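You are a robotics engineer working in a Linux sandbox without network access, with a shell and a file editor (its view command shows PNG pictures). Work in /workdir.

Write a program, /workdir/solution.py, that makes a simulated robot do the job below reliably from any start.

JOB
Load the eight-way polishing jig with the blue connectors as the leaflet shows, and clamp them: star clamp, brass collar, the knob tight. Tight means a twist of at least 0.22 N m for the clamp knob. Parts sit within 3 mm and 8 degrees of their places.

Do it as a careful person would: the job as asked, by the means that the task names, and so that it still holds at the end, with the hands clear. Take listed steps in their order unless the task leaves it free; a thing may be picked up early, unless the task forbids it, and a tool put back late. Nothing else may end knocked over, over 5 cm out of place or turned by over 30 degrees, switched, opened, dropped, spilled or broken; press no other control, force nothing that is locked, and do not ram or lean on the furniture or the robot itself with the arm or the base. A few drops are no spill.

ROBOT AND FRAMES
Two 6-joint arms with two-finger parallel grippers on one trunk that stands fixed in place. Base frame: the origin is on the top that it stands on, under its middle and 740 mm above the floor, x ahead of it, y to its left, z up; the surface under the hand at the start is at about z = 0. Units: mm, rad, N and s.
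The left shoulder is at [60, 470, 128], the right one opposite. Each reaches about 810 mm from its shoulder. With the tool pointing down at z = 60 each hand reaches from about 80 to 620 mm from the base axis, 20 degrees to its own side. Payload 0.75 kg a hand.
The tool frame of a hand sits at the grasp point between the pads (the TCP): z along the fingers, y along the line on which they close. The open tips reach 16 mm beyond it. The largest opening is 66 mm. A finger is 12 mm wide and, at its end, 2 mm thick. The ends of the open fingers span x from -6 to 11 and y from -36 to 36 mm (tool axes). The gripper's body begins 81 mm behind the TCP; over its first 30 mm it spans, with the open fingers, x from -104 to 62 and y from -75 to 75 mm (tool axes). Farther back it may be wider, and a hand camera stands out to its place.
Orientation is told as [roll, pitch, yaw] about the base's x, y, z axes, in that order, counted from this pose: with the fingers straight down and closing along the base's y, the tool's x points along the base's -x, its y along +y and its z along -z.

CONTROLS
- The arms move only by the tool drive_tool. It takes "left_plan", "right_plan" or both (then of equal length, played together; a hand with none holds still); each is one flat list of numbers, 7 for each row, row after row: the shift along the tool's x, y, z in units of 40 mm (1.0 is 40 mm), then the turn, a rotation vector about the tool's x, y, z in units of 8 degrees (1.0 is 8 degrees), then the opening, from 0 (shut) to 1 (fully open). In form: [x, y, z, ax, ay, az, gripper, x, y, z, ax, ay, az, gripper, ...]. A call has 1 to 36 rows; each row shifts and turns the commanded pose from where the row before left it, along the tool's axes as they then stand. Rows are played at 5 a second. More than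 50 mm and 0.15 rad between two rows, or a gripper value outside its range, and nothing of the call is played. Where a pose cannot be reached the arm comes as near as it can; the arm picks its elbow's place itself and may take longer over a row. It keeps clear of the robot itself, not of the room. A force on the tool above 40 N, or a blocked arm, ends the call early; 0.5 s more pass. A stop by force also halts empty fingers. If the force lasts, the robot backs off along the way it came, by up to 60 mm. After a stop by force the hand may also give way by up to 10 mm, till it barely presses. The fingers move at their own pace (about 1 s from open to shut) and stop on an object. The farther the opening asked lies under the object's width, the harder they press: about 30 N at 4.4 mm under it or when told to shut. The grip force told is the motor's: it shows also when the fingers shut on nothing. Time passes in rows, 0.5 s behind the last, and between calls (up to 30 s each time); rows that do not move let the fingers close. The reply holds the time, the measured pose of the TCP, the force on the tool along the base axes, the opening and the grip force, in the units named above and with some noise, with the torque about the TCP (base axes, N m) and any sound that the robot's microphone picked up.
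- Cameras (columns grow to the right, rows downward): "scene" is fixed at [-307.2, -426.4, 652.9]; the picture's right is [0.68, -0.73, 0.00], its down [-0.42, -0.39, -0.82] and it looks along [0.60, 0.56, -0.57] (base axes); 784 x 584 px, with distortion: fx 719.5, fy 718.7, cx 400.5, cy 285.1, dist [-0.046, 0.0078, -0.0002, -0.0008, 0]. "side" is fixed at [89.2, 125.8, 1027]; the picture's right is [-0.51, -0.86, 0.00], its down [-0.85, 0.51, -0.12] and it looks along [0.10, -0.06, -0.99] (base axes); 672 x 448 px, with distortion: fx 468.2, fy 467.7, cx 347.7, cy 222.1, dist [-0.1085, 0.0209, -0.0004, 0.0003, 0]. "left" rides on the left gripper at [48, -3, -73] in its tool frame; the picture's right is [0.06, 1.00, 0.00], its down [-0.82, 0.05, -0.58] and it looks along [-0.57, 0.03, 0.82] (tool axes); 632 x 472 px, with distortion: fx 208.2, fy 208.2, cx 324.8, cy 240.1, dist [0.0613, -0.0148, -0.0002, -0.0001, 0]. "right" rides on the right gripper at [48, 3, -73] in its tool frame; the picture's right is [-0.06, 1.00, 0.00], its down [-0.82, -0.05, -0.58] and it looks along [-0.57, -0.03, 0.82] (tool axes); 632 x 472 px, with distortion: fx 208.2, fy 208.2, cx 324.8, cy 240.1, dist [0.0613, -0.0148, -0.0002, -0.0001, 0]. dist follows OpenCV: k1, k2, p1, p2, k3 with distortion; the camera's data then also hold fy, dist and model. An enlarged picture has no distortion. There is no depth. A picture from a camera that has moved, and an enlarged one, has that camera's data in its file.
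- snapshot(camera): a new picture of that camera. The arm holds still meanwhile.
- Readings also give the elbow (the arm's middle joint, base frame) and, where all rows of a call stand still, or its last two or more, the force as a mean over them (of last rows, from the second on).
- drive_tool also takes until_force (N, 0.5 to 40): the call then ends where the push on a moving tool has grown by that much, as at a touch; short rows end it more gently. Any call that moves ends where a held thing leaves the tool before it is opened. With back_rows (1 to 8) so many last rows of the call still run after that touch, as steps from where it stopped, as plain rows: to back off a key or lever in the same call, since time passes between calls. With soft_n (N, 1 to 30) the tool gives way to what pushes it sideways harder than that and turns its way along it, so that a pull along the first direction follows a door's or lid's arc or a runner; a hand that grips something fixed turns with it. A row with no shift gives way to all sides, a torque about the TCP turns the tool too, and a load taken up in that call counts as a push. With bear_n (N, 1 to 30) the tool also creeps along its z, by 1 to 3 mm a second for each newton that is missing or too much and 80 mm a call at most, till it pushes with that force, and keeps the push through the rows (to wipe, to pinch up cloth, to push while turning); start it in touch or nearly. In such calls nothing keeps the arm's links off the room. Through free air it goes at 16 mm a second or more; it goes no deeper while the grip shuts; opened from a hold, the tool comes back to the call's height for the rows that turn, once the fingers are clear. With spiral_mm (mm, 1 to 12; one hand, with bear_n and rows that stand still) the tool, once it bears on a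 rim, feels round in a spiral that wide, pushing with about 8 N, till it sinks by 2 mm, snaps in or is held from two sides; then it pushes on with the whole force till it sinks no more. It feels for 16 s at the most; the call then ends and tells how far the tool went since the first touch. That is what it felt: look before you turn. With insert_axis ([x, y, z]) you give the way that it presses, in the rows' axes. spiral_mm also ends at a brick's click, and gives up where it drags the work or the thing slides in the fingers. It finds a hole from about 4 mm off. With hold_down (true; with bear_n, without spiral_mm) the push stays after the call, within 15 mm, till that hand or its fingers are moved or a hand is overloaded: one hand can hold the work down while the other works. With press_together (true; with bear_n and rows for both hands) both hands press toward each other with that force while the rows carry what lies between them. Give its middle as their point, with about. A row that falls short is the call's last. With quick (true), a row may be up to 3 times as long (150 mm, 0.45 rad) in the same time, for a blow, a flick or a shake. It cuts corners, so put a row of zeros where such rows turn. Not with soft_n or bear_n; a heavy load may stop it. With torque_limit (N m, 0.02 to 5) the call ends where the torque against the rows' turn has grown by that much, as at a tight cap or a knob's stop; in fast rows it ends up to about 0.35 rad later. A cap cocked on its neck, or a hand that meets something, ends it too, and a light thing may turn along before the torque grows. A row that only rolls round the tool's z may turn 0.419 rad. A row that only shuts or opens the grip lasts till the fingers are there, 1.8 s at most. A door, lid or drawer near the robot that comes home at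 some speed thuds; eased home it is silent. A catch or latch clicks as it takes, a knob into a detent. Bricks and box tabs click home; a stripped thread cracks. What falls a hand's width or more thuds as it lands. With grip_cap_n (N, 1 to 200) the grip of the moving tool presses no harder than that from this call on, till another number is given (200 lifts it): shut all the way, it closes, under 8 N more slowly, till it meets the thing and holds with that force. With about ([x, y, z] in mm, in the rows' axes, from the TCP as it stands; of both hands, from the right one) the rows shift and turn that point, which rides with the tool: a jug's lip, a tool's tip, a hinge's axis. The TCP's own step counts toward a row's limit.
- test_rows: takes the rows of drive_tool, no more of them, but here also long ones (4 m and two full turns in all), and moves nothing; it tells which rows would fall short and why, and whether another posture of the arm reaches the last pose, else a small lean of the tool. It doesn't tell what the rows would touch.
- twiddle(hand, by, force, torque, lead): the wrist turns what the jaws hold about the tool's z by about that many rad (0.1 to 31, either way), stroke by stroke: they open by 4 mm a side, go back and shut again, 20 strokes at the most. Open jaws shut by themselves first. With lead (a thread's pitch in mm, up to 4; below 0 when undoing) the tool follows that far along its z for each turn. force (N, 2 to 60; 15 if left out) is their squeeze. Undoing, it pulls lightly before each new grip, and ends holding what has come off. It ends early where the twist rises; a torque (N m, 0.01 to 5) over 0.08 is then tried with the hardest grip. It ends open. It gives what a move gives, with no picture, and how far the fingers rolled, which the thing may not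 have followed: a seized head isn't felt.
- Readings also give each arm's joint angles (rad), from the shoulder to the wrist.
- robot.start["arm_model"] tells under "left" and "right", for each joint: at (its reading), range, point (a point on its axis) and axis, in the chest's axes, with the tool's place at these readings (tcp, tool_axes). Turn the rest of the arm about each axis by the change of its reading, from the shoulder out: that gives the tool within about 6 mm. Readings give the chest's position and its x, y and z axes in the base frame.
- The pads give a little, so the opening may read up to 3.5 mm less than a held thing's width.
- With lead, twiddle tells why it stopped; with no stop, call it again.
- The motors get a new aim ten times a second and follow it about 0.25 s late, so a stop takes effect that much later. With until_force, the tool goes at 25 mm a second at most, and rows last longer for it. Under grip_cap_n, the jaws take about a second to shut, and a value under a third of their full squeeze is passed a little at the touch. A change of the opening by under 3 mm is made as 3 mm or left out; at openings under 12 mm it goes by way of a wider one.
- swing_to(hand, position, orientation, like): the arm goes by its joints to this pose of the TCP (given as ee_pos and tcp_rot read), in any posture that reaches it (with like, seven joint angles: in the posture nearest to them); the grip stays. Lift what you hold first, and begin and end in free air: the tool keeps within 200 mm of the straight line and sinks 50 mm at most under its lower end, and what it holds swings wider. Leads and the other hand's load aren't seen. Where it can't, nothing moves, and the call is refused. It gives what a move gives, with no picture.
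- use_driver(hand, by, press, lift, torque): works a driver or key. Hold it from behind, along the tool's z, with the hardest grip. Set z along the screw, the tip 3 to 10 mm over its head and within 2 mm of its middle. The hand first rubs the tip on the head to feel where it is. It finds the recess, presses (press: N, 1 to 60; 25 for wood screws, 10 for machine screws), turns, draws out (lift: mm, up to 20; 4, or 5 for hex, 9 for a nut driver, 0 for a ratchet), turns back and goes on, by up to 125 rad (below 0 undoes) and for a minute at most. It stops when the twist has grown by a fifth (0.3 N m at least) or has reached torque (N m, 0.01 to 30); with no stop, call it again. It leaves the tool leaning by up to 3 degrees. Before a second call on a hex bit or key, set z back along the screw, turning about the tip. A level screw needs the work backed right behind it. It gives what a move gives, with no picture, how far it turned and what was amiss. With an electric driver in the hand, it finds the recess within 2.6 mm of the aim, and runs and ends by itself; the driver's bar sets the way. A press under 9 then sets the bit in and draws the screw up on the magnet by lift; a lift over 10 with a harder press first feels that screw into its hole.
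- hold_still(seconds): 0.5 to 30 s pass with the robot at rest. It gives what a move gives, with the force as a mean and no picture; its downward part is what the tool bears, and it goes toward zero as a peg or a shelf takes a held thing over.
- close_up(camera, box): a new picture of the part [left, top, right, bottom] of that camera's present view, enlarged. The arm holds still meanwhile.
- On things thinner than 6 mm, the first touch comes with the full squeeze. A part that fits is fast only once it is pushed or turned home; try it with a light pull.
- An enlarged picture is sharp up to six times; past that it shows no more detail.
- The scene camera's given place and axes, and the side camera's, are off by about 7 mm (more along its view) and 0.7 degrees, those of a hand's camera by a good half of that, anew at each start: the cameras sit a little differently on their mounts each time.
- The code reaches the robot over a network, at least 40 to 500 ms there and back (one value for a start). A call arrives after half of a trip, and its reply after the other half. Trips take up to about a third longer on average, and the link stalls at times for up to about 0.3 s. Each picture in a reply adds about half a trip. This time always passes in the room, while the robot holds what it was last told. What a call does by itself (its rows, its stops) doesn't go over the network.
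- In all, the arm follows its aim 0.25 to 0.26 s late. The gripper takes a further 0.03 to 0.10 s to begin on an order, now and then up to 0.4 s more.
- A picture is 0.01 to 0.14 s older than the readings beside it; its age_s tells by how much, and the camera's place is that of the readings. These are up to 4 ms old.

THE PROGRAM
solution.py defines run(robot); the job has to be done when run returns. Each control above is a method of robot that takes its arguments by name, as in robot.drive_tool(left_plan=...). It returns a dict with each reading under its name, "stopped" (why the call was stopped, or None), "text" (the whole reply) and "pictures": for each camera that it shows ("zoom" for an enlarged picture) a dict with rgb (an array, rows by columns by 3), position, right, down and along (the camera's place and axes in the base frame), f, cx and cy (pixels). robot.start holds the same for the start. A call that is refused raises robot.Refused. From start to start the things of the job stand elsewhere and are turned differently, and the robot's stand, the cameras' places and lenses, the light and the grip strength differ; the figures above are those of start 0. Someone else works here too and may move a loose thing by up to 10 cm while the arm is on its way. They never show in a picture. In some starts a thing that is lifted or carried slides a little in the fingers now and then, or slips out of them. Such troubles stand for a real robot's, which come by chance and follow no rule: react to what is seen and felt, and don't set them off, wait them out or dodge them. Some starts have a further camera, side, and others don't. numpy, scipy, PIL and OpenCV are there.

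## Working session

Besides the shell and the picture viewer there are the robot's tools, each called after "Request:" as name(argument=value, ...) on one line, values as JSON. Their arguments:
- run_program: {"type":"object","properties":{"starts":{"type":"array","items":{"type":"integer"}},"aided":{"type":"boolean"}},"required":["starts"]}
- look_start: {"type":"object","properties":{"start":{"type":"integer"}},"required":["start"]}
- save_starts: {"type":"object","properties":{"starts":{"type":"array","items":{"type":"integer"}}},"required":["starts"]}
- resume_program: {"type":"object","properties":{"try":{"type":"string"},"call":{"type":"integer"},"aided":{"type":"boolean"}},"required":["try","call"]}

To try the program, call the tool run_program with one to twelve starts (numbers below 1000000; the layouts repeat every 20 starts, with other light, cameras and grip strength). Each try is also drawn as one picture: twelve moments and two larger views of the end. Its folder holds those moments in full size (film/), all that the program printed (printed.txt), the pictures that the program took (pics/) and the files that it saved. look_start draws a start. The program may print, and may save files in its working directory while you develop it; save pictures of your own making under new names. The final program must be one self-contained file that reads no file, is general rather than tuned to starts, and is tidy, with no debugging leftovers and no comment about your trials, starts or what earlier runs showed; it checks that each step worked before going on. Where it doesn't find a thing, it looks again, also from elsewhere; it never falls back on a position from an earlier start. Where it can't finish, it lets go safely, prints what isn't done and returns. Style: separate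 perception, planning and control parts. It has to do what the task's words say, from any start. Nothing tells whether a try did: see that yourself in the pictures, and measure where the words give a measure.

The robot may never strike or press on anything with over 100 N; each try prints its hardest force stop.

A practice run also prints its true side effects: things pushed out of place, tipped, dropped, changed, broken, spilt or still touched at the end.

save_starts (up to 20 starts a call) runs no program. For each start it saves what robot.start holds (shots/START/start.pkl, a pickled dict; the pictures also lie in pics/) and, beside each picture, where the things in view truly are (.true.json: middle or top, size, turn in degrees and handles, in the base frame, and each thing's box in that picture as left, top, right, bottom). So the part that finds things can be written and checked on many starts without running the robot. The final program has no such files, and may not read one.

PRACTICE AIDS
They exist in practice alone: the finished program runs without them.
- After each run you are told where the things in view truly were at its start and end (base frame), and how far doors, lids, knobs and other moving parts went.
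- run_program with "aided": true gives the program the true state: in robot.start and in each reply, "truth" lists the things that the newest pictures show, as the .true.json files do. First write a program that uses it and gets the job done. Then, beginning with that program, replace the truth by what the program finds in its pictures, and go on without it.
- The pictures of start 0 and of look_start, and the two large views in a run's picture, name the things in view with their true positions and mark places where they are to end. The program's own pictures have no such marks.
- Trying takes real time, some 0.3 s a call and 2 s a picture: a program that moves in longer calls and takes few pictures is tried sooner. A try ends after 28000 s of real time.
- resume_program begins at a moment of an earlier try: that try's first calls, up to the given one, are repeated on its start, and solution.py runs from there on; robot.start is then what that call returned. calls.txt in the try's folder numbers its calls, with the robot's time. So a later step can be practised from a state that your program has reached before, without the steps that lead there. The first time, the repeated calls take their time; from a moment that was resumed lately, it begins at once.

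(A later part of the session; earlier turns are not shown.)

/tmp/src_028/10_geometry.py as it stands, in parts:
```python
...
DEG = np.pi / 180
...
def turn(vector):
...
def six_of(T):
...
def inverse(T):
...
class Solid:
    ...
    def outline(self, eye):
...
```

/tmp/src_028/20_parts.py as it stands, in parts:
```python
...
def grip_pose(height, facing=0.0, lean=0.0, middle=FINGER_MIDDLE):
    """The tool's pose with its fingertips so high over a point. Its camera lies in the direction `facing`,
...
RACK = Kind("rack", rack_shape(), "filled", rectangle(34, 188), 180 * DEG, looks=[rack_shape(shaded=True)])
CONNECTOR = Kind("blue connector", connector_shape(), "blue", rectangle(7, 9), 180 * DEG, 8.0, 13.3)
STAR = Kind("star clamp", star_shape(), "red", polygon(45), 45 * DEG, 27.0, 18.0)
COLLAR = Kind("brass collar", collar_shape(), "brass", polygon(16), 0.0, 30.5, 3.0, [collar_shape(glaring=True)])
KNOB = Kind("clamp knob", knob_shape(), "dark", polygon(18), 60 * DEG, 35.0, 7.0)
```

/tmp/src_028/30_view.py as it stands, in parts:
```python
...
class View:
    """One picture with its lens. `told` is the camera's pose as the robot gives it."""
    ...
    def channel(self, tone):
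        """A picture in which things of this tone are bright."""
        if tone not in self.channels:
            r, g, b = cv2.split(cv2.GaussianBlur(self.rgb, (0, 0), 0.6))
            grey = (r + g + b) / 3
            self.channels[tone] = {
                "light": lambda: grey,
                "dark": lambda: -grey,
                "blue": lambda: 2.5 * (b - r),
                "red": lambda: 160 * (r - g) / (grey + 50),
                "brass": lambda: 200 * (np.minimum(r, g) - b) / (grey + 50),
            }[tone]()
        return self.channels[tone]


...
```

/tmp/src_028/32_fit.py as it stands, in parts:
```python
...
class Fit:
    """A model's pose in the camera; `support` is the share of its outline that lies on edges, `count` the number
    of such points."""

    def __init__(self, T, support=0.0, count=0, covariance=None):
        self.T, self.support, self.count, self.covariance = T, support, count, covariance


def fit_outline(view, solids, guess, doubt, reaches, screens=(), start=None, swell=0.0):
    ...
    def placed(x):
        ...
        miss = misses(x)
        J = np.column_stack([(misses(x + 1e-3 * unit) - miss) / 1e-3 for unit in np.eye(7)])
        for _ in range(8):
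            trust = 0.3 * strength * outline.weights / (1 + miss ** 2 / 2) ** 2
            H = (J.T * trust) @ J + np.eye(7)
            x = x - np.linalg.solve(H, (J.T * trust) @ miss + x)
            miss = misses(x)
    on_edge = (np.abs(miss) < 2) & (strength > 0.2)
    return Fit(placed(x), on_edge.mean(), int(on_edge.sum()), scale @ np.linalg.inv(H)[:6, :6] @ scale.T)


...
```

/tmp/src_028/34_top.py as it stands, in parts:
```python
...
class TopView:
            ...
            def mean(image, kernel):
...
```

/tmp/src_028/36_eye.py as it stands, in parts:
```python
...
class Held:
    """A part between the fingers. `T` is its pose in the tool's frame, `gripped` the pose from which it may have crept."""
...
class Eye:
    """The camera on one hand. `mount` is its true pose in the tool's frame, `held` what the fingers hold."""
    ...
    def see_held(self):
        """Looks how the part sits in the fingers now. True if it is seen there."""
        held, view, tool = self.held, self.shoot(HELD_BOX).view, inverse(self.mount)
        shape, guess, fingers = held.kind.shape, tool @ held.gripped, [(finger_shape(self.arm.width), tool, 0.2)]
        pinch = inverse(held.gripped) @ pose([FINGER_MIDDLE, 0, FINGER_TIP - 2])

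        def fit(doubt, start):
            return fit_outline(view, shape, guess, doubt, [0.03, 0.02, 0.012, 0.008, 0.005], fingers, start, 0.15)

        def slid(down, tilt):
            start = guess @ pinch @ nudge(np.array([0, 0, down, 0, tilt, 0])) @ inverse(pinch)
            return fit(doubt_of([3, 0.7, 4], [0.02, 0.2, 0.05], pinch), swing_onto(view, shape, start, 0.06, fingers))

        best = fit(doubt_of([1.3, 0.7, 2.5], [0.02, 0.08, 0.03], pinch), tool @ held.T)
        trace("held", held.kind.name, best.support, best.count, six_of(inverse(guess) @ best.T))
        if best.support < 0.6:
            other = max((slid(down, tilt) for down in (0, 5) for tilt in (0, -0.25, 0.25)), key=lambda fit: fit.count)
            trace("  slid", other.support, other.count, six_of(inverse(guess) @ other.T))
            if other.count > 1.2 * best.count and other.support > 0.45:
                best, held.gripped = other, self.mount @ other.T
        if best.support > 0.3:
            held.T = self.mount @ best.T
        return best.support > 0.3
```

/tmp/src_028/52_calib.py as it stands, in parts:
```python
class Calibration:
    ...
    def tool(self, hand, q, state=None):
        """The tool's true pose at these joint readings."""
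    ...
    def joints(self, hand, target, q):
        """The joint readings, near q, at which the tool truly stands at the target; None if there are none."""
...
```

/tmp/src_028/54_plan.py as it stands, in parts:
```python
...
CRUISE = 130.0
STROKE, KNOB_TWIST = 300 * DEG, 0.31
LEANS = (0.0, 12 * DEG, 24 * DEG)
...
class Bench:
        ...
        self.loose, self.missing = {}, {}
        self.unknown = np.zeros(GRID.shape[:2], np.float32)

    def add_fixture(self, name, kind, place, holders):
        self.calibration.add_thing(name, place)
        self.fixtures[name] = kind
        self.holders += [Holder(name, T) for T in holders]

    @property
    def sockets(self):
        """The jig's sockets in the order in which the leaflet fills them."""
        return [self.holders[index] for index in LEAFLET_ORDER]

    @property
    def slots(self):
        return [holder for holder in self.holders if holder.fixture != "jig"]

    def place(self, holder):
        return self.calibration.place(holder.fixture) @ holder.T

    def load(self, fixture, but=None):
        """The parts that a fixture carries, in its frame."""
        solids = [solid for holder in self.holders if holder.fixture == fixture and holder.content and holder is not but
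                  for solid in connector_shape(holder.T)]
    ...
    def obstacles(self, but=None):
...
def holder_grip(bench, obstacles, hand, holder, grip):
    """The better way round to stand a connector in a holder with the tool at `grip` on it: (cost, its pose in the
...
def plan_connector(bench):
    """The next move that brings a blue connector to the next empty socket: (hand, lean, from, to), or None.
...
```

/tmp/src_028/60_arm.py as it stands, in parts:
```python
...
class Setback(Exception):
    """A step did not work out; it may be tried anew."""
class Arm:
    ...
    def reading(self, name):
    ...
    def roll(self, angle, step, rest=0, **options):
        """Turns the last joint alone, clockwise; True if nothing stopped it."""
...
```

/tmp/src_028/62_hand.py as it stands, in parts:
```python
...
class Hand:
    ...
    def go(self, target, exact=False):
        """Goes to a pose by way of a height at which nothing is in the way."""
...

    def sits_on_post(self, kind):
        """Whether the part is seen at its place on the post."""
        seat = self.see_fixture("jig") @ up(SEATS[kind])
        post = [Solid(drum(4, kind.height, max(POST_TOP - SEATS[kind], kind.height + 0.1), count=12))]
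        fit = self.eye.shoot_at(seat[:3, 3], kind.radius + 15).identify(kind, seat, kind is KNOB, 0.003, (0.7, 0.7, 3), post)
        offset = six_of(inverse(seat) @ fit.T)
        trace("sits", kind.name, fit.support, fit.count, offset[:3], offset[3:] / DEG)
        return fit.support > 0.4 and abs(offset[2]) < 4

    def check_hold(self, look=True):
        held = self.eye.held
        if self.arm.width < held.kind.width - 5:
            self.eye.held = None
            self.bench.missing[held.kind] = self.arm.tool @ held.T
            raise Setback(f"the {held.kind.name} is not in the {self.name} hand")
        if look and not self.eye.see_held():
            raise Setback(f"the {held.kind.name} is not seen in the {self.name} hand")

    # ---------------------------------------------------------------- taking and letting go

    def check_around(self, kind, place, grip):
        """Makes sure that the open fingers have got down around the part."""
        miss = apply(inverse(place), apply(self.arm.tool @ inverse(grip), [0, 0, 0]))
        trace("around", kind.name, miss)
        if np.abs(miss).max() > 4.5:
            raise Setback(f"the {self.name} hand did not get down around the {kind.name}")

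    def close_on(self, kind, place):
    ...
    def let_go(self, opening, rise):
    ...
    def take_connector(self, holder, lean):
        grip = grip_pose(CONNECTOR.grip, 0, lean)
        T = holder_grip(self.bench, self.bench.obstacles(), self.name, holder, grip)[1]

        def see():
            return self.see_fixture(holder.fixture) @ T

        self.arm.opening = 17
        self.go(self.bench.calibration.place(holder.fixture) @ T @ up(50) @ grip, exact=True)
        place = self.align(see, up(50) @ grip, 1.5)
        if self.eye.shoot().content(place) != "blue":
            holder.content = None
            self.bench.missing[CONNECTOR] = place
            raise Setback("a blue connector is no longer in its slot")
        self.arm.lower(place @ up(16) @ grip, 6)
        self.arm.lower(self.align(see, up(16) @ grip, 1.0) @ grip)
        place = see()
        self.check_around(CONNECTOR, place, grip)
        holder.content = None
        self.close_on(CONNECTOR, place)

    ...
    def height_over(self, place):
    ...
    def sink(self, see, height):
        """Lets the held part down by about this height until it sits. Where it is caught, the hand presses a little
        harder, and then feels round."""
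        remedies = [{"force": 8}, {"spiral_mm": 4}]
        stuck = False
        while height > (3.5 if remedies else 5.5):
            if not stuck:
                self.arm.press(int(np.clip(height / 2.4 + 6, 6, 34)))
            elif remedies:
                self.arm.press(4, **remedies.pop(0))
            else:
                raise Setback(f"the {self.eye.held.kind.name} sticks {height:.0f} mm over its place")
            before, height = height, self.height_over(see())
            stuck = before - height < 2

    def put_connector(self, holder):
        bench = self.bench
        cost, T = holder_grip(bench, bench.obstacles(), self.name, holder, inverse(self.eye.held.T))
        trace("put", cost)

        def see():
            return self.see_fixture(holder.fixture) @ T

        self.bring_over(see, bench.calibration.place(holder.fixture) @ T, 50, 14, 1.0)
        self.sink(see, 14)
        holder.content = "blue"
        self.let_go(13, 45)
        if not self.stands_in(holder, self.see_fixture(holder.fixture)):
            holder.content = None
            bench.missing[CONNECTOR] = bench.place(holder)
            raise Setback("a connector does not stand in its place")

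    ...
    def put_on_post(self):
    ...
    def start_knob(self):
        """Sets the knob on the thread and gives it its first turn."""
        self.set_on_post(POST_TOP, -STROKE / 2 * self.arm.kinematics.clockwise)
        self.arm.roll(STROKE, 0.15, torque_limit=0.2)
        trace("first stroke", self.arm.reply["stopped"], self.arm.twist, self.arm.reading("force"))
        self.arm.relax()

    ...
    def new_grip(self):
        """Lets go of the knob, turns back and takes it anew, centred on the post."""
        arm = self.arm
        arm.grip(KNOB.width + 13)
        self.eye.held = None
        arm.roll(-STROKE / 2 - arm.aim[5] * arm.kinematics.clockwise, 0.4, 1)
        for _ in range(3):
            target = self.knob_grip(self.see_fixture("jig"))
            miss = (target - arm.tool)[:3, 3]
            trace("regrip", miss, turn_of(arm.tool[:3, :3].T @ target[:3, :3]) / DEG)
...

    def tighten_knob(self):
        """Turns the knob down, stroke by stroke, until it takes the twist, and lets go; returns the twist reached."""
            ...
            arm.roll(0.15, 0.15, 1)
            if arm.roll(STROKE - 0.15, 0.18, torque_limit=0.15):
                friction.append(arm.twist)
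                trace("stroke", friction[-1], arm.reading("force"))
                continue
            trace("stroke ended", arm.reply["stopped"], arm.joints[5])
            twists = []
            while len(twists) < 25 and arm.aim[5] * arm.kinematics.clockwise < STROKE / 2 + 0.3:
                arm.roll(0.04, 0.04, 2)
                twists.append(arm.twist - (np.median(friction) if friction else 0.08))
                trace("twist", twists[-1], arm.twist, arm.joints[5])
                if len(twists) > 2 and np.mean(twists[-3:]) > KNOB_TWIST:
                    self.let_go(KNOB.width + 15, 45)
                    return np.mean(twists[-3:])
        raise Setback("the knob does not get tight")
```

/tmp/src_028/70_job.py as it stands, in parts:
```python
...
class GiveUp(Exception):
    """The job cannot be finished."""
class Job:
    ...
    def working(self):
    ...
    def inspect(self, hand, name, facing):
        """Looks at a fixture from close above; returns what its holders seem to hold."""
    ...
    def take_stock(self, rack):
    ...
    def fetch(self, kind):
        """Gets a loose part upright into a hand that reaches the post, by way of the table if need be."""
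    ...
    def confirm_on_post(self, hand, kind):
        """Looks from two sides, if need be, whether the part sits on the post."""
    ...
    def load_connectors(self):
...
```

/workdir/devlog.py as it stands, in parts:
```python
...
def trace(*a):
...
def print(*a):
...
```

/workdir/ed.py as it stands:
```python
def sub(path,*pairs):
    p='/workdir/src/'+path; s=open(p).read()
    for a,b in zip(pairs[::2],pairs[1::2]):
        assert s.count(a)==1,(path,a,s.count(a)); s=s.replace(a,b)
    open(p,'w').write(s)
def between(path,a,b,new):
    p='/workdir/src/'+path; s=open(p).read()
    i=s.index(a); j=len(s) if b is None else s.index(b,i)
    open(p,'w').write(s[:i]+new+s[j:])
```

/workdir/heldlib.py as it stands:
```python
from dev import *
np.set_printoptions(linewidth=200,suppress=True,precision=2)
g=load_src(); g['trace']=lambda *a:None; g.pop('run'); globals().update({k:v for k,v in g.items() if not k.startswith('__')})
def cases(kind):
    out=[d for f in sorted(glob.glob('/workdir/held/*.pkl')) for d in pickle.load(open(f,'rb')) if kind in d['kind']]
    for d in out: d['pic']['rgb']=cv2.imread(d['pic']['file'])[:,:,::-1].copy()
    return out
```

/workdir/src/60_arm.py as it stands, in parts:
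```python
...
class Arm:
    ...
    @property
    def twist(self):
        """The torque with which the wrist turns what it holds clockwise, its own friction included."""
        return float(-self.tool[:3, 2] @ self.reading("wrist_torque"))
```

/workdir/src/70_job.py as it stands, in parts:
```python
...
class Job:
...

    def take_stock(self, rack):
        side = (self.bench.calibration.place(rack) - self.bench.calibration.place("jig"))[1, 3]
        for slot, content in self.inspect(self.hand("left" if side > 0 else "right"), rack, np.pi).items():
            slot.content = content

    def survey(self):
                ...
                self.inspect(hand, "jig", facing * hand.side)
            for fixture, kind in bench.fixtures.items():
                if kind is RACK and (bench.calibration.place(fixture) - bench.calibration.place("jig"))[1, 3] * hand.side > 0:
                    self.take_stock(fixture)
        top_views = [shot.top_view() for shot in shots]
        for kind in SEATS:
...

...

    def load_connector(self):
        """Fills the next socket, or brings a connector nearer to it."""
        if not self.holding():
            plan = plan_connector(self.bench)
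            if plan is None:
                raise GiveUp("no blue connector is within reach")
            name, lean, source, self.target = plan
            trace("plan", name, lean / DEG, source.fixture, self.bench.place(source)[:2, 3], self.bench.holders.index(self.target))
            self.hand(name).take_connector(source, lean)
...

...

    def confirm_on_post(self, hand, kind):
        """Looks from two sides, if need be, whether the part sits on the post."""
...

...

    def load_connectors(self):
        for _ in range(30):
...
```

```bash
cd /workdir && python3 - <<'E'
from ed import *
sub('32_fit.py','''    """A model's pose in the camera; `support` is the share of its outline that lies on edges, `count` the number
    of such points."""

    def __init__(self, T, support=0.0, count=0, covariance=None):
        self.T, self.support, self.count, self.covariance = T, support, count, covariance
''','''    """A model's pose in the camera; `support` is the share of its outline that lies on edges, `count` the number
    of such points, `all_round` the same share with an equal say for every direction of the outline."""

    def __init__(self, T, support=0.0, count=0, all_round=0.0, covariance=None):
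        self.T, self.support, self.count, self.all_round, self.covariance = T, support, count, all_round, covariance
''','''    return Fit(placed(x), on_edge.mean(), int(on_edge.sum()), scale @ np.linalg.inv(H)[:6, :6] @ scale.T)
''','''    rarity = 1 / (np.clip(outline.normals @ outline.normals.T, 0, 1) ** 2 + 1e-9).sum(1)
    return Fit(placed(x), on_edge.mean(), int(on_edge.sum()), np.average(on_edge, weights=rarity),
               scale @ np.linalg.inv(H)[:6, :6] @ scale.T)
''')
between('36_eye.py','''        trace("held", held.kind.name''','''        if best.support > 0.3:''','''        trace("held", held.kind.name, best.support, best.count, six_of(inverse(guess) @ best.T))
        if best.all_round < P1:
            other = max((slid(down, tilt) for down in (0, 5) for tilt in np.linspace(-0.3, 0.3, 7)), key=lambda fit: fit.all_round)
            trace("  slid", other.all_round, best.all_round, six_of(inverse(guess) @ other.T))
            if other.all_round > best.all_round + P2 and other.support > 0.45:
                best, held.gripped = other, self.mount @ other.T
''')
E
export OMP_NUM_THREADS=1 OPENBLAS_NUM_THREADS=1; time python3 slidtest.py connector 5;  python3 slidtest.py collar 1; python3 slidtest.py knob 3
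```

```text
0 ok 1.0 x sd 0.3 z sd 0.7 tilt err pct [ 0.3  0.7  1.1 12.9] bad ['84:62(-13)'] 1 of 94
-14 ok 1.0 x sd 0.65 z sd 1.37 tilt err pct [ 0.7  1.6  4.3 15.1] bad ['41:52(5)', '41:232(6)', '85:215(13)', '85:315(13)', '86:134(14)', '86:185(15)', '93:52(15)', '95:162(10)', '96:195(15)'] 9 of 94
14 ok 1.0 x sd 0.77 z sd 1.17 tilt err pct [ 2.1  5.9  8.9 16.4] bad ['63:80(-7)', '63:120(-9)', '63:185(-10)', '63:251(-16)', '68:141(-9)', '68:183(-6)', '68:252(-7)', '69:52(-6)', '69:95(-8)', '71:122(-5)', '71:216(-5)', '82:52(-9)', '82:140(-8)', '82:205(-6)'] 30 of 94
0 ok 1.0 x sd 0.24 z sd 0.38 tilt err pct [ 0.3  0.8  2.  16.3] bad ['80:344(-16)'] 1 of 80
-14 ok 1.0 x sd 0.55 z sd 0.64 tilt err pct [ 1.9  3.9  5.7 19.3] bad ['41:377(6)', '74:400(8)', '63:336(14)', '63:338(19)', '68:381(5)', '71:371(5)', '71:379(5)', '72:344(6)', '77:382(5)', '80:344(-16)', '82:332(6)', '82:344(6)', '86:394(-11)', '93:341(5)'] 15 of 80
14 ok 1.0 x sd 0.63 z sd 0.68 tilt err pct [ 1.   1.9  3.2 16.8] bad ['80:344(-17)', '90:387(-16)', '95:406(-12)'] 3 of 80
0 ok 1.0 x sd 0.21 z sd 0.3 tilt err pct [0.1 0.4 0.7 1.4] bad [] 0 of 27
-14 ok 1.0 x sd 0.38 z sd 0.29 tilt err pct [1.  2.5 4.2 5. ] bad ['77:408(5)'] 1 of 27
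14 ok 1.0 x sd 0.2 z sd 0.3 tilt err pct [0.9 1.8 2.2 2.8] bad [] 0 of 27
real	1m6.428s
user	1m52.165s
sys	0m12.928s
```

```bash
cd /workdir && cat > slidnull.py <<'E'
from heldlib import *
import heldlib,sys
from multiprocessing import Pool
K={'knob':KNOB,'collar':COLLAR,'star':STAR,'connector':CONNECTOR}[sys.argv[1]]
C=cases(sys.argv[1]); heldlib.g.update(P1=.8,P2=.05)
class A: pass
def one(i):
    d=C[i]; tr=[]; heldlib.g['trace']=lambda *a:tr.append(a)
    e=Eye.__new__(Eye); e.arm=A(); e.arm.width=d['width']; e.mount=d['mount']; e.held=Held(K,d['gripped']); e.held.T=d['before']
    s=A(); s.view=View(d['pic']); e.shoot=lambda box:s
    e.see_held(); return tr
with Pool(2) as p: R=p.map(one,range(len(C)))
print(len(R),'searched',sum(len(r)>1 for r in R))
for d,r in zip(C,R):
    if len(r)>1 and r[1][1]>r[1][2]+.07: print(d['run'][-2:]+':%d'%d['n'],'plain %.2f other %.2f'%(r[1][2],r[1][1]),r[0][4],r[1][3])
E
export OMP_NUM_THREADS=1 OPENBLAS_NUM_THREADS=1; python3 slidnull.py connector; python3 slidnull.py collar; python3 slidnull.py knob
```

```text
466 searched 329
71:216 plain 0.76 other 0.90 [-0.33 -0.06  0.98 -0.    0.02 -0.  ] [-0.43 -0.06  0.5   0.   -0.06 -0.01]
71:280 plain 0.78 other 0.86 [-1.77 -0.23  0.39 -0.01  0.01  0.01] [-2.69 -0.17 -2.09 -0.   -0.04  0.  ]
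77:219 plain 0.71 other 0.80 [-1.57 -0.02  1.49 -0.    0.02 -0.  ] [-2.79 -0.18 -0.93 -0.   -0.08  0.  ]
80:217 plain 0.69 other 0.79 [-0.6  -0.29  0.32 -0.01  0.02 -0.  ] [-2.34 -0.25 -2.36  0.   -0.04  0.  ]
80:269 plain 0.67 other 0.77 [-1.51 -0.38 -0.67 -0.01 -0.    0.01] [-2.57 -0.51 -2.37 -0.01 -0.04  0.  ]
84:60 plain 0.76 other 0.92 [-2.86  0.1  -1.02 -0.01  0.05  0.01] [-2.38  0.1  -1.26  0.   -0.15  0.01]
84:62 plain 0.73 other 0.92 [-2.91  0.01 -1.21 -0.01  0.04  0.01] [-2.41  0.02 -1.47  0.   -0.18  0.01]
84:70 plain 0.79 other 0.91 [-2.1   0.06 -0.41 -0.01  0.07  0.01] [-1.14  0.14  0.02 -0.   -0.08 -0.  ]
84:281 plain 0.77 other 0.89 [-1.01 -0.13  0.33 -0.01  0.02 -0.  ] [-0.12 -0.16  0.6  -0.   -0.16  0.02]
84:291 plain 0.75 other 0.91 [-0.56 -0.21  0.72 -0.01  0.03  0.01] [ 0.84 -0.11  1.59 -0.   -0.12  0.  ]
85:176 plain 0.64 other 0.77 [ 0.08 -0.15  0.06 -0.   -0.03  0.01] [-1.23  0.11 -2.89  0.01 -0.06  0.  ]
85:284 plain 0.64 other 0.74 [-1.48  0.    0.66  0.    0.02 -0.  ] [-0.4   0.09 -3.72  0.01 -0.1  -0.01]
93:112 plain 0.79 other 0.86 [-0.03 -0.16  1.31 -0.01  0.02  0.01] [-0.23 -0.14  1.22 -0.    0.09  0.01]
95:54 plain 0.60 other 0.67 [-0.43 -0.12  0.62 -0.01  0.03  0.  ] [ 0.8  -0.18  1.51 -0.01 -0.08  0.  ]
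95:87 plain 0.65 other 0.73 [-0.69  0.16  0.05  0.01  0.02 -0.  ] [-1.79  0.26 -1.17  0.02  0.15 -0.01]
95:116 plain 0.60 other 0.71 [-2.02 -0.05 -0.27  0.02  0.03  0.  ] [-3.47  0.16 -2.11  0.02  0.13 -0.01]
95:153 plain 0.59 other 0.70 [-0.59  0.11  0.03  0.    0.02 -0.  ] [-3.    0.23 -1.58  0.01  0.28 -0.01]
96:117 plain 0.65 other 0.79 [-1.92  0.02 -1.86  0.01  0.01 -0.  ] [-3.15  0.09 -3.97  0.   -0.03  0.01]
96:228 plain 0.61 other 0.72 [-0.88 -0.05  0.77  0.    0.02  0.  ] [-2.56 -0.13 -1.9  -0.   -0.04 -0.01]
96:302 plain 0.74 other 0.82 [-0.94 -0.07  1.09  0.    0.03 -0.  ] [-0.43 -0.06  1.63  0.   -0.03 -0.01]
99:87 plain 0.73 other 0.81 [ 1.01  0.    1.62  0.   -0.05 -0.  ] [ 1.59  0.01  2.29  0.   -0.17 -0.  ]
80 searched 60
80:344 plain 0.51 other 0.68 [-0.34  0.4   0.99  0.04 -0.01 -0.  ] [-0.48 -1.3  -0.76  0.25 -0.01  0.  ]
90:387 plain 0.65 other 0.73 [ 0.14  0.23  0.84 -0.03  0.   -0.  ] [-0.33 -2.67 -2.12  0.24 -0.   -0.01]
80 searched 80
98:421 plain 0.41 other 0.49 [-1.41 -0.18 -0.72 -0.02  0.01 -0.12] [-1.13 -0.07 -0.52 -0.01 -0.   -0.14]
```

```bash
cd /workdir && python3 - <<'E'
from ed import *
sub('32_fit.py','''    of such points, `all_round` the same share with an equal say for every direction of the outline."""

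    def __init__(self, T, support=0.0, count=0, all_round=0.0, covariance=None):
        self.T, self.support, self.count, self.all_round, self.covariance = T, support, count, all_round, covariance
''','''    of such points, `ends` the same share for its upper and its lower end in the picture."""

    def __init__(self, T, support=0.0, count=0, ends=0.0, covariance=None):
        self.T, self.support, self.count, self.ends, self.covariance = T, support, count, ends, covariance
''','''    rarity = 1 / (np.clip(outline.normals @ outline.normals.T, 0, 1) ** 2 + 1e-9).sum(1)
    return Fit(placed(x), on_edge.mean(), int(on_edge.sum()), np.average(on_edge, weights=rarity),
               scale @ np.linalg.inv(H)[:6, :6] @ scale.T)
''','''    ends = [on_edge[end].sum() / max(end.sum(), 1) for end in (outline.normals[:, 1] < -0.6, outline.normals[:, 1] > 0.6)]
    return Fit(placed(x), on_edge.mean(), int(on_edge.sum()), np.mean(ends), scale @ np.linalg.inv(H)[:6, :6] @ scale.T)
''')
between('36_eye.py','''        trace("held", held.kind.name''','''        if best.support > 0.3:''','''        trace("held", held.kind.name, best.support, best.count, six_of(inverse(guess) @ best.T))
        if best.ends < P1:
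            other = max((slid(down, tilt) for down in (0, 5) for tilt in np.linspace(-0.3, 0.3, 7)), key=lambda fit: fit.ends + fit.support)
            trace("  slid", other.ends, best.ends, six_of(inverse(guess) @ other.T))
            if other.ends > best.ends + P2 and other.support > 0.45:
                best, held.gripped = other, self.mount @ other.T
''')
sub('30_view.py','200 * (np.minimum(r, g) - b) / (grey + 50)','200 * (np.minimum(r, 1.25 * g - 0.25 * r) - b) / (grey + 50)')
E
export OMP_NUM_THREADS=1 OPENBLAS_NUM_THREADS=1; python3 slidnull.py connector; python3 slidnull.py collar; python3 slidnull.py knob;  P2=.2 python3 slidtest.py connector 5;  P2=.2 python3 slidtest.py collar 1; P2=.2 python3 slidtest.py knob 3
```

```text
466 searched 218
63:219 plain 0.79 other 0.86 [-0.49  0.13  2.13  0.    0.01 -0.  ] [-0.36  0.16  2.44  0.    0.01 -0.01]
71:216 plain 0.79 other 0.93 [-0.33 -0.06  0.98 -0.    0.02 -0.  ] [-0.43 -0.06  0.5   0.   -0.06 -0.01]
77:83 plain 0.79 other 0.93 [-0.25  0.09  0.69  0.01  0.02  0.  ] [-0.27  0.13  0.37  0.01 -0.05 -0.  ]
80:182 plain 0.71 other 0.79 [-1.27  0.16  1.1  -0.    0.02 -0.01] [-1.51  0.09  0.56 -0.    0.01 -0.01]
85:176 plain 0.74 other 0.81 [ 0.08 -0.15  0.06 -0.   -0.03  0.01] [-1.23  0.11 -2.89  0.01 -0.06  0.  ]
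85:190 plain 0.79 other 0.86 [-1.46  0.03  1.68 -0.    0.04 -0.01] [-3.41 -0.03 -1.72 -0.01  0.3  -0.01]
85:256 plain 0.79 other 0.87 [-2.17  0.05 -0.06 -0.    0.04  0.01] [ 4.32  0.55 -3.77  0.01 -0.32  0.01]
85:284 plain 0.79 other 0.86 [-1.48  0.    0.66  0.    0.02 -0.  ] [-0.4   0.09 -3.72  0.01 -0.1  -0.01]
93:112 plain 0.71 other 0.79 [-0.03 -0.16  1.31 -0.01  0.02  0.01] [-0.21 -0.14  1.25 -0.    0.09  0.01]
95:54 plain 0.75 other 0.89 [-0.43 -0.12  0.62 -0.01  0.03  0.  ] [ 0.8  -0.18  1.51 -0.01 -0.08  0.  ]
95:118 plain 0.79 other 0.86 [ 0.95  0.    1.41  0.   -0.05 -0.  ] [ 1.27 -0.05  1.76 -0.   -0.11  0.  ]
95:132 plain 0.71 other 0.79 [ 1.22  0.01  1.81  0.   -0.05  0.  ] [ 1.59 -0.09  2.32 -0.   -0.1   0.02]
96:127 plain 0.71 other 0.79 [-0.53 -0.11 -0.33  0.01  0.02 -0.01] [-0.99  0.17 -1.15  0.01  0.01  0.03]
96:302 plain 0.75 other 0.94 [-0.94 -0.07  1.09  0.    0.03 -0.  ] [-0.43 -0.06  1.63  0.   -0.03 -0.01]
98:199 plain 0.78 other 0.85 [-0.93  0.15  1.84  0.    0.01 -0.01] [-0.92  0.15  1.85  0.    0.01 -0.01]
98:231 plain 0.79 other 0.86 [-0.35  0.08  0.99  0.    0.02  0.  ] [-0.32  0.07  0.87  0.   -0.03  0.  ]
98:264 plain 0.79 other 0.86 [-0.33 -0.    0.51 -0.01  0.01  0.  ] [-0.35 -0.01  0.48 -0.01  0.    0.  ]
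80 searched 10
72:350 plain 0.71 other 0.87 [-0.34 -0.42  1.    0.   -0.03 -0.  ] [ 1.41  0.62 -1.63 -0.1   0.15 -0.  ]
93:341 plain 0.76 other 0.84 [-0.25  0.28  0.03  0.01  0.01 -0.01] [-2.13  0.59 -1.21 -0.13 -0.25  0.01]
96:423 plain 0.78 other 0.91 [ 0.15 -0.26 -0.33 -0.01 -0.02 -0.  ] [ 2.31 -1.69 -2.92  0.1   0.2   0.01]
80 searched 51
86:421 plain 0.48 other 0.64 [-0.09 -0.35 -0.59  0.03  0.01 -0.01] [-0.18  0.13  0.23  0.    0.    0.  ]
98:415 plain 0.55 other 0.63 [-0.88 -0.15 -0.33 -0.01 -0.   -0.12] [-0.83  0.1  -0.19  0.    0.   -0.14]
98:421 plain 0.44 other 0.58 [-1.41 -0.18 -0.72 -0.02  0.01 -0.12] [-1.1  -0.04 -0.47 -0.01  0.   -0.14]
0 ok 1.0 x sd 0.29 z sd 0.7 tilt err pct [0.3 0.7 1.1 6.6] bad ['99:79(-7)'] 1 of 94
-14 ok 1.0 x sd 0.53 z sd 1.18 tilt err pct [ 0.6  1.3  2.5 14.8] bad ['85:215(13)', '86:134(14)', '96:195(15)'] 3 of 94
14 ok 1.0 x sd 0.94 z sd 1.11 tilt err pct [ 1.6  6.   8.9 25.7] bad ['63:80(-7)', '63:120(-9)', '63:185(-10)', '63:251(-16)', '68:141(-9)', '68:183(-6)', '68:252(-7)', '69:52(-6)', '69:95(-8)', '71:122(-5)', '71:216(-5)', '82:52(-9)', '82:140(-8)', '84:62(-12)'] 31 of 94
0 ok 1.0 x sd 0.21 z sd 0.35 tilt err pct [0.4 1.  1.7 3.3] bad [] 0 of 80
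-14 ok 1.0 x sd 0.45 z sd 0.43 tilt err pct [ 3.4  5.7  9.4 18.9] bad ['74:382(9)', '74:400(8)', '74:402(5)', '63:336(14)', '63:338(19)', '68:369(9)', '72:342(12)', '72:344(7)', '72:350(6)', '77:380(10)', '77:382(5)', '80:344(-16)', '80:358(14)', '82:332(7)'] 24 of 80
14 ok 1.0 x sd 0.2 z sd 0.35 tilt err pct [1.  1.9 2.9 8.5] bad ['63:336(-8)', '63:338(-9)', '80:344(-6)'] 3 of 80
0 ok 1.0 x sd 0.21 z sd 0.3 tilt err pct [0.1 0.4 0.7 1.4] bad [] 0 of 27
-14 ok 1.0 x sd 0.42 z sd 0.23 tilt err pct [1.1 4.  5.4 7.5] bad ['71:412(8)', '77:408(5)', '84:414(6)', '86:421(7)'] 4 of 27
14 ok 1.0 x sd 0.2 z sd 0.3 tilt err pct [0.9 1.8 2.2 2.8] bad [] 0 of 27
```

```bash
cd /workdir && python3 - <<'E'
from ed import *
sub('36_eye.py','best.ends < P1','best.ends < 0.72','best.ends + P2','best.ends + 0.21',
'''            other = max((slid(down, tilt) for down in (0, 5) for tilt in np.linspace(-0.3, 0.3, 7)), key=lambda fit: fit.ends + fit.support)
''','''            other = max((slid(down, tilt) for down in (0, 5) for tilt in np.linspace(-0.3, 0.3, 7)),
                        key=lambda other: other.ends + other.support)
''')
sub('54_plan.py','STROKE, KNOB_TWIST = 300 * DEG, 0.31','STROKE, KNOB_TWIST = 300 * DEG, 0.30')
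between('60_arm.py','''    @property
    def twist(self):''','''        return float(-self.tool''','''    def twist(self):
        """The torque with which the wrist turns what it holds clockwise, its own friction included: the mean of
        a few readings."""
        torques = [self.reading("wrist_torque")]
        for _ in range(2):
            self.reply = self.robot.hold_still(seconds=0.5)
            torques.append(self.reading("wrist_torque"))
''')
sub('60_arm.py','return float(-self.tool[:3, 2] @ self.reading("wrist_torque"))','return float(-self.tool[:3, 2] @ np.mean(torques, 0))')
between('62_hand.py','''            if arm.roll(STROKE - 0.15''','''        raise Setback("the knob does not get tight")''','''            if arm.roll(STROKE - 0.15, 0.18, torque_limit=0.15):
                friction.append(arm.twist())
                trace("stroke", friction[-1], arm.reading("force"))
                continue
            trace("stroke ended", arm.reply["stopped"], arm.joints[5])
            while arm.aim[5] * arm.kinematics.clockwise < STROKE / 2 + 0.3:
                arm.roll(0.03, 0.03, 2)
                twist = arm.twist() - (np.median(friction) if friction else WRIST_FRICTION)
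                trace("twist", twist, arm.joints[5])
                if twist > KNOB_TWIST:
                    self.let_go(KNOB.width + 15, 45)
                    return twist
                if twist < 0.05 and arm.aim[5] * arm.kinematics.clockwise > stop + 0.2:
                    break
''')
sub('62_hand.py','''            trace("stroke ended", arm.reply["stopped"], arm.joints[5])
            while arm.aim[5] * arm.kinematics.clockwise < STROKE / 2 + 0.3:
''','''            trace("stroke ended", arm.reply["stopped"], arm.joints[5])
            stop = arm.rolled
            while arm.rolled < min(stop + 1.0, STROKE / 2 + 0.3):
''','''                if twist < 0.05 and arm.aim[5] * arm.kinematics.clockwise > stop + 0.2:
                    break
''','','''arm.roll(-STROKE / 2 - arm.aim[5] * arm.kinematics.clockwise, 0.4, 1)''','arm.roll(-STROKE / 2 - arm.rolled, 0.4, 1)',
'''trace("first stroke", self.arm.reply["stopped"], self.arm.twist, self.arm.reading("force"))''','''trace("first stroke", self.arm.reply["stopped"], self.arm.reading("force"))''',
'''        cost, T = holder_grip(bench, bench.obstacles(), self.name, holder, inverse(self.eye.held.T))
        trace("put", cost)
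''','''        T = holder_grip(bench, bench.obstacles(), self.name, holder, inverse(self.eye.held.T))[1]
''',
'''            before, height = height, self.height_over(see())
            stuck = before - height < 2
''','''            before, height = height, self.height_over(see())
            stuck = before - height < 2
            if stuck and self.eye.held.kind is STAR:
                self.check_not_turned()
''',
'''    # ---------------------------------------------------------------- taking and letting go
''','''    def check_not_turned(self):
        held = self.eye.held
        before = held.T
        self.check_hold()
        if abs(six_of(inverse(before) @ held.T)[5]) > 2.5 * DEG:
            raise Setback(f"the {held.kind.name} has turned in the fingers")

    # ---------------------------------------------------------------- taking and letting go
''',
'''    def sits_on_post(self, kind):
        """Whether the part is seen at its place on the post."""
''','''    def height_on_post(self, kind):
        """How far over its place on the post the part is seen, or None."""
''','''        return fit.support > 0.4 and abs(offset[2]) < 4
''','''        return offset[2] if fit.support > 0.4 else None
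''',
'''            bench.missing[CONNECTOR] = bench.place(holder)
''','','''            self.bench.missing[CONNECTOR] = place
''','')
sub('54_plan.py','STROKE, KNOB_TWIST = 300 * DEG, 0.30','STROKE, KNOB_TWIST, WRIST_FRICTION = 300 * DEG, 0.30, 0.08')
sub('60_arm.py','''    def twist(self):''','''    @property
    def rolled(self):
        """How far clockwise the last joint has been told to turn."""
        return self.aim[5] * self.kinematics.clockwise

    def twist(self):''')
between('70_job.py','''    def confirm_on_post(''','''    def load_connectors(''','''    def confirm_on_post(self, hand, kind, leeway=4):
        """Looks, from several sides if need be, whether the part sits at its place. One that is not on the post
        at all has to be found anew."""
        jig, heights = self.bench.calibration.place("jig"), []
        for facing in (None, 135 * DEG, 45 * DEG, np.pi):
            if facing:
                hand.go(jig @ grip_pose(150, facing * hand.side))
            heights.append(hand.height_on_post(kind))
            if heights[-1] is not None and abs(heights[-1]) < leeway:
                return
        if heights.count(None) < len(heights):
            raise GiveUp(f"the {kind.name} is not down at its place on the post")
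        self.bench.stacked.remove(kind)
        self.bench.missing[kind] = jig
        raise Setback(f"the {kind.name} is not on the post")

    def stack(self, kind):
        if kind not in self.bench.stacked:
            self.fetch(kind).put_on_post()
        self.confirm_on_post(self.working(), kind)

    def clamp(self):
        if KNOB in self.bench.stacked:
            self.confirm_on_post(self.working(), KNOB, leeway=12)
        else:
            self.fetch(KNOB).start_knob()
        twist = self.working().tighten_knob()
        self.confirm_on_post(self.working(), KNOB)
        print(f"The knob took a twist of {twist:.2f} N m.")

''')
sub('70_job.py','''            plan = plan_connector(self.bench)
            if plan is None:
                raise GiveUp("no blue connector is within reach")
            name, lean, source, self.target = plan
''','''            name, lean, source, self.target = self.next_move()
''','''    def load_connector(self):''','''    def next_move(self):
        """Plans the next connector's move; where none is left, the racks are looked at again from other sides."""
        for facing in (None, np.pi, 135 * DEG, 90 * DEG):
            if facing:
                for rack in self.bench.racks:
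                    self.take_stock(rack, facing)
            plan = plan_connector(self.bench)
            if plan:
                return plan
        raise GiveUp("no blue connector is found within reach")

    def load_connector(self):''',
'''    def take_stock(self, rack):
        side = (self.bench.calibration.place(rack) - self.bench.calibration.place("jig"))[1, 3]
        for slot, content in self.inspect(self.hand("left" if side > 0 else "right"), rack, np.pi).items():
            slot.content = content
''','''    def take_stock(self, rack, facing=np.pi):
        hand = self.hand(self.bench.side_of(rack))
        for slot, content in self.inspect(hand, rack, facing * hand.side).items():
            slot.content = content
''','''            for fixture, kind in bench.fixtures.items():
                if kind is RACK and (bench.calibration.place(fixture) - bench.calibration.place("jig"))[1, 3] * hand.side > 0:
                    self.take_stock(fixture)
''','''            for rack in bench.racks:
                if bench.side_of(rack) == name:
                    self.take_stock(rack)
''')
sub('54_plan.py','''    def place(self, holder):''','''    @property
    def racks(self):
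        return [name for name, kind in self.fixtures.items() if kind is RACK]

    def side_of(self, fixture):
        return "left" if (self.calibration.place(fixture) - self.calibration.place("jig"))[1, 3] > 0 else "right"

    def place(self, holder):''')
E
cat ed.py build.sh; sed -n '/def tighten_knob/,$p' src/62_hand.py; cat src/50_kin.py src/52_calib.py src/34_top.py
```

```text
def sub(path,*pairs):
    p='/workdir/src/'+path; s=open(p).read()
    for a,b in zip(pairs[::2],pairs[1::2]):
        assert s.count(a)==1,(path,a,s.count(a)); s=s.replace(a,b)
    open(p,'w').write(s)
def between(path,a,b,new):
    p='/workdir/src/'+path; s=open(p).read()
    i=s.index(a); j=len(s) if b is None else s.index(b,i)
    open(p,'w').write(s[:i]+new+s[j:])
#!/bin/sh
# sh build.sh        -> dev build (trace + log);  sh build.sh final -> clean build
cd /workdir
if [ "$1" = final ]; then cat src/*.py | grep -v '^ *trace(' > solution.py; else cat src/*.py $@ devlog.py > solution.py; fi
python3 -m py_compile solution.py && wc -l solution.py
    def tighten_knob(self):
        """Turns the knob down, stroke by stroke, until it takes the twist, and lets go; returns the twist reached."""
        arm, friction = self.arm, []
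        if not self.eye.held:
            self.reach_for_knob()
        for _ in range(12):
            self.new_grip()
            arm.roll(0.15, 0.15, 1)
            if arm.roll(STROKE - 0.15, 0.18, torque_limit=0.15):
                friction.append(arm.twist())
                trace("stroke", friction[-1], arm.reading("force"))
                continue
            trace("stroke ended", arm.reply["stopped"], arm.joints[5])
            stop = arm.rolled
            while arm.rolled < min(stop + 1.0, STROKE / 2 + 0.3):
                arm.roll(0.03, 0.03, 2)
                twist = arm.twist() - (np.median(friction) if friction else WRIST_FRICTION)
                trace("twist", twist, arm.joints[5])
                if twist > KNOB_TWIST:
                    self.let_go(KNOB.width + 15, 45)
                    return twist
        raise Setback("the knob does not get tight")


# ======================================================================================
# Planning: the arms' geometry
# ======================================================================================

class Kinematics:
    """One arm's joints (the six that turn) and the pose of its tool in the base frame."""

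    def __init__(self, model, chest):
        self.used = [i for i, axis in enumerate(model["axis"]) if norm(axis) > 0.5]
        self.at = np.array(model["at"])[self.used]
        self.limits = np.array(model["range"])[self.used]
        self.points = apply(chest, np.array(model["point"])[self.used])
        axes = np.array(model["axis"])[self.used] @ chest[:3, :3].T
        self.axes = axes / np.linalg.norm(axes, axis=1, keepdims=True)
        tool = Rotation.from_matrix(np.array(model["tool_axes"]).T).as_matrix()
        self.tool = chest @ pose(model["tcp"], tool)
        self.shoulder = self.points[1]
        self.wrist = apply(inverse(self.tool), self.points[4])
        self.clockwise = np.sign(self.axes[5] @ self.tool[:3, 2])
        self.length = norm(self.points[2] - self.points[1]) + norm(self.points[4] - self.points[2])

    def chain(self, q):
        """The tool's pose, and each joint's point and axis."""
        T, points, axes = np.eye(4), [], []
        for point, axis, angle in zip(self.points, self.axes, q - self.at):
            points.append(apply(T, point))
            axes.append(T[:3, :3] @ axis)
            R = turn(axis * angle)
            T = T @ pose(point - R @ point, R)
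        return T @ self.tool, np.array(points), np.array(axes)

    def forward(self, q):
        return self.chain(q)[0]

    def jacobian(self, q):
        T, points, axes = self.chain(q)
        return np.c_[np.cross(axes, T[:3, 3] - points), axes].T

    def solve(self, target, q):
        q = np.array(q, float)
        weights = np.array([1, 1, 1, 200, 200, 200.0])
        for _ in range(60):
            T = self.forward(q)
            miss = np.r_[target[:3, 3] - T[:3, 3], turn_of(target[:3, :3] @ T[:3, :3].T)] * weights
            if norm(miss) < 1e-3:
                return q
            J = self.jacobian(q) * weights[:, None]
            step = np.linalg.solve(J.T @ J + np.eye(6), J.T @ miss)
            q += step * min(1, 0.3 / np.abs(step).max())
        return None

    def stretch(self, target):
        """How far the arm is stretched with its tool at this pose; 1 is all the way."""
        return norm(apply(target, self.wrist) - self.shoulder) / self.length

    def within_reach(self, target, stretch=0.97):
        """The pose, drawn toward the shoulder on its level as far as is needed to reach it."""
        span = apply(target, self.wrist) - self.shoulder
        share = np.sqrt(max((stretch * self.length) ** 2 - span[2] ** 2, 0)) / norm(span[:2])
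        return target if share >= 1 else pose([*(span[:2] * (share - 1)), 0]) @ target

    def posture(self, target):
        """The joint angles for a pose, with the elbow up and the wrist not flipped; None if it is out of reach."""
        if self.stretch(target) > 0.995:
            return None
        span = apply(target, self.wrist) - self.shoulder
        upper, fore = self.points[2] - self.shoulder, self.points[4] - self.points[2]
        bend = np.arccos((span @ span - upper @ upper - fore @ fore) / (2 * norm(upper) * norm(fore)))
        q = self.at.copy()
        q[0] += angle_about(self.axes[0], upper + fore, span)
        q[2] += bend - angle_about(self.axes[2], upper, fore)
        _, points, axes = self.chain(q)
        q[1] += angle_about(axes[1], points[4] - self.shoulder, span)
        _, points, axes = self.chain(q)
        q[3] += angle_about(axes[3], axes[4], np.cross(points[4] - points[2], target[:3, 2]))
        for joint, column in ((4, 2), (5, 0)):
            T, _, axes = self.chain(q)
            q[joint] += angle_about(axes[joint], T[:3, column], target[:3, column])
        return wrap(q)

    def room(self, q):
        """How far the joints are from their stops and the wrist from being straight or flipped."""
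        return min((q - self.limits[:, 0]).min(), (self.limits[:, 1] - q).min(), q[4] - 0.2, 1.6 - abs(q[3]))

    def line(self, start, end, step):
        """Joint angles, a row apart, that take the tool along a straight line."""
        a, b = self.forward(start)[:3, 3], self.forward(end)[:3, 3]
        change = end - start
        angle = np.abs(change[[0, 3, 5]]).sum() + abs(change[[1, 2, 4]].sum())
        count = int(np.ceil(max(norm(b - a) / step, angle / 0.13, 1)))
        path = []
        for share in np.arange(1, count + 1) / count:
            q = start + change * share
            straight = self.solve(pose(a + (b - a) * share, self.forward(q)[:3, :3]), q)
            path.append(q if straight is None else straight)
        return path


class Calibration:
    """A Kalman filter for how far the arms truly stand from their readings, and for the places of the fixed things.

    An arm's error is an offset of each joint, a sag of shoulder and elbow with their reach, and an offset of the tool."""

    ARM_DOUBT = np.array([0.008, 0.012, 0.012, 0.03, 0.03, 0.05, 0.006, 0.006, 1, 1, 1, 0.006, 0.006, 0.006])

    def __init__(self, arms):
        self.arms = arms
        self.state, self.covariance, self.part = np.zeros(0), np.zeros((0, 0)), {}
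        for hand in arms:
            self.add(hand, np.zeros(len(self.ARM_DOUBT)), self.ARM_DOUBT)

    def add(self, name, values, doubts):
        self.part[name] = slice(len(self.state), len(self.state) + len(values))
        self.state = np.r_[self.state, values]
        self.covariance = block_diag(self.covariance, np.diag(np.square(doubts)))

    def add_thing(self, name, place):
        self.add(name, [place[0, 3], place[1, 3], yaw_of(place)], [30, 30, 0.15])

    def place(self, name, state=None):
        x, y, yaw = (self.state if state is None else state)[self.part[name]]
        return flat_pose(x, y, 0, yaw)

    def tool(self, hand, q, state=None):
        """The tool's true pose at these joint readings."""
        error = (self.state if state is None else state)[self.part[hand]]
        joints = self.arms[hand].chain(q)[1]
        sag = error[6:8] * np.linalg.norm(joints[4, :2] - joints[1:3, :2], axis=1) / 400
        return self.arms[hand].forward(q + error[:6] + np.r_[0, sag, 0, 0, 0]) @ nudge(error[8:])

    def joints(self, hand, target, q):
        """The joint readings, near q, at which the tool truly stands at the target; None if there are none."""
        for _ in range(3):
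            q = self.arms[hand].solve(target @ inverse(self.tool(hand, q)) @ self.arms[hand].forward(q), q)
            if q is None:
                break
        return q

    def expect(self, hand, q, name):
        """A fixed thing's pose in the tool's frame, its covariance and its derivative by the state."""
        def seen(state):
            return inverse(self.tool(hand, q, state)) @ self.place(name, state)

        T = seen(self.state)
        J = np.zeros((6, len(self.state)))
        for i in np.r_[self.part[hand], self.part[name]]:
            J[:, i] = six_of(inverse(T) @ seen(self.state + 1e-5 * np.eye(len(self.state))[i])) / 1e-5
        return T, J @ self.covariance @ J.T + doubt_of(0.5, 0.003, inverse(T)), J

    def correct(self, hand, q, name, measured, doubt):
        """Takes in a sighting: the thing's pose in the tool's frame. Returns how unexpected it was (sigmas)."""
        T, expected_doubt, J = self.expect(hand, q, name)
        miss, weight = six_of(inverse(T) @ measured), np.linalg.inv(expected_doubt + doubt)
        gain = self.covariance @ J.T @ weight
        self.state = self.state + gain @ miss
        self.covariance = self.covariance - gain @ J @ self.covariance
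        self.covariance = (self.covariance + self.covariance.T) / 2
        return np.sqrt(miss @ weight @ miss / 6)


CELL = 2.0
GRID_X, GRID_Y = np.arange(-60, 640, CELL), np.arange(-540, 620, CELL)
GRID = np.stack(np.meshgrid(GRID_X, GRID_Y, indexing="ij"), -1)


def cell_of(points):
    cells = np.round((np.asarray(points)[..., :2] - GRID[0, 0]) / CELL).astype(int)
    return tuple(np.moveaxis(np.clip(cells, 0, np.array(GRID.shape[:2]) - 1), -1, 0))


def ramp(values, low, high):
    return np.clip((values - low) / (high - low), 0, 1).astype(np.float32)


def stencil(outline, yaw, margin, size):
    """The cells of a square patch that lie within a margin of a turned outline."""
    patch = np.zeros((2 * size + 1, 2 * size + 1), np.uint8)
    corners = (outline @ about_z(yaw)[:2, :2].T / CELL + size)[:, ::-1]
    cv2.fillConvexPoly(patch, np.round(corners * 16).astype(np.int32), 1, shift=4)
    return (cv2.distanceTransform(1 - patch, cv2.DIST_L2, 5) * CELL <= margin).astype(np.float32)


class TopView:
    """The part of a picture above the fingers, laid flat on the table.

    `layers` tells for each cell, from 0 to 1, whether it is bare table, dark, red and so on."""

    def __init__(self, view, camera, last_row):
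        self.view, self.camera = view, camera
        points = apply(inverse(camera), np.c_[GRID.reshape(-1, 2), np.full(GRID.size // 2, 5.0)])
        pixels = view.project(points)
        seen = view.inside(pixels) & (pixels[:, 1] < last_row) & (np.abs(points[:, :2]).max(1) < 1.6 * points[:, 2])
        self.seen = seen.reshape(GRID.shape[:2])
        colours = sample(cv2.GaussianBlur(view.rgb, (0, 0), 0.8), pixels.reshape(GRID.shape))
        r, g, b = np.moveaxis(np.log(colours + 15), -1, 0)
        shades = np.dstack([(r + g + b) / 3, r - g, b - g])
        light, red, blue = np.moveaxis(shades - self.table_shade(shades), -1, 0)
        tint = np.hypot(cv2.blur(red, (3, 3)), cv2.blur(blue, (3, 3)) / 1.5)
        bare = ramp(tint, 0.05, 0.025) * ramp(light, -0.45, -0.3) * ramp(light, 0.2, 0.12)
        layers = {"bare": bare, "filled": 1 - bare,
                  "dark": ramp(light, -0.25, -0.5) * ramp(tint, 0.35, 0.2),
                  "light": ramp(red + blue / 2 + light / 2, 0.04, 0.12) * ramp(tint, 0.3, 0.2),
                  "red": ramp(red, 0.12, 0.25) * ramp(blue / np.maximum(red, 0.01), -1.0, -0.6),
                  "brass": ramp(red - blue, 0.12, 0.28) * ramp(blue / np.maximum(red, 0.01), -0.5, -0.9),
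                  "blue": ramp(blue - red, 0.25, 0.5) * ramp(blue, 0.0, 0.12)}
        self.layers = {name: layer * self.seen for name, layer in layers.items()}

    def table_shade(self, shades):
        """The colour that the bare table has at each cell: the commonest one, varying smoothly."""
        place = (GRID - self.camera[:2, 3]) / (self.camera[2, 3] + 100)
        u, v = np.moveaxis(place / np.sqrt(1 + (place ** 2).sum(-1, keepdims=True)), -1, 0)
        terms = np.dstack([np.ones_like(u), u, v, u * u, u * v, v * v])
        chosen = np.nonzero(self.seen & (GRID[..., 0] < 480))
        if len(chosen[0]) < 50:
            return np.zeros(3)
        thin = slice(None, None, 1 + len(chosen[0]) // 3000)
        known, values = terms[chosen][thin], shades[chosen][thin]
        spread = np.array([0.15, 0.02, 0.03])
        trials = values[::10]
        likeness = np.exp(-(((values[None] - trials[:, None]) / spread) ** 2).sum(-1) / 2).sum(1)
        model = np.zeros((6, 3))
        model[0] = trials[np.argmax(likeness * (trials[:, 0] > np.log(60)))]
        for _ in range(6):
            weight = np.exp(-(((values - known @ model) / spread) ** 2).sum(1) / 2)
            stiffness = np.diag([1e-6] + [0.001 * len(known)] * 5)
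            model = np.linalg.solve((known.T * weight) @ known + stiffness, (known.T * weight) @ values)
        return (terms @ model).astype(np.float32)

    def spots(self, kind, count=2):
        """The places (score, pose) that look most like a thing of this kind with bare table around it."""
        layer, outline, size = kind.layer, kind.outline, int((kind.radius + 26) / CELL)
        yaws = np.arange(0, kind.period, 10 * DEG) if len(outline) == 4 else [0.0]
        seen, scores = self.seen.astype(np.float32), []
        for yaw in yaws:
            inner, ring = stencil(outline, yaw, 0, size), stencil(outline, yaw, 24, size) - stencil(outline, yaw, 10, size)

            def mean(image, kernel):
                return cv2.filter2D(image, -1, kernel / kernel.sum(), borderType=cv2.BORDER_CONSTANT)

            around = mean(self.layers["bare"], ring) / np.maximum(mean(seen, ring), 0.6)
            scores.append(mean(self.layers[layer], inner) * around)
        score, found = np.max(scores, 0), []
        for _ in range(count):
            cell = np.unravel_index(np.argmax(score), score.shape)
            found.append((float(score[cell]), flat_pose(*GRID[cell], 0, yaws[np.argmax([s[cell] for s in scores])])))
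            score = score * (np.linalg.norm(GRID - GRID[cell], axis=-1) > size * CELL)
        return found
```

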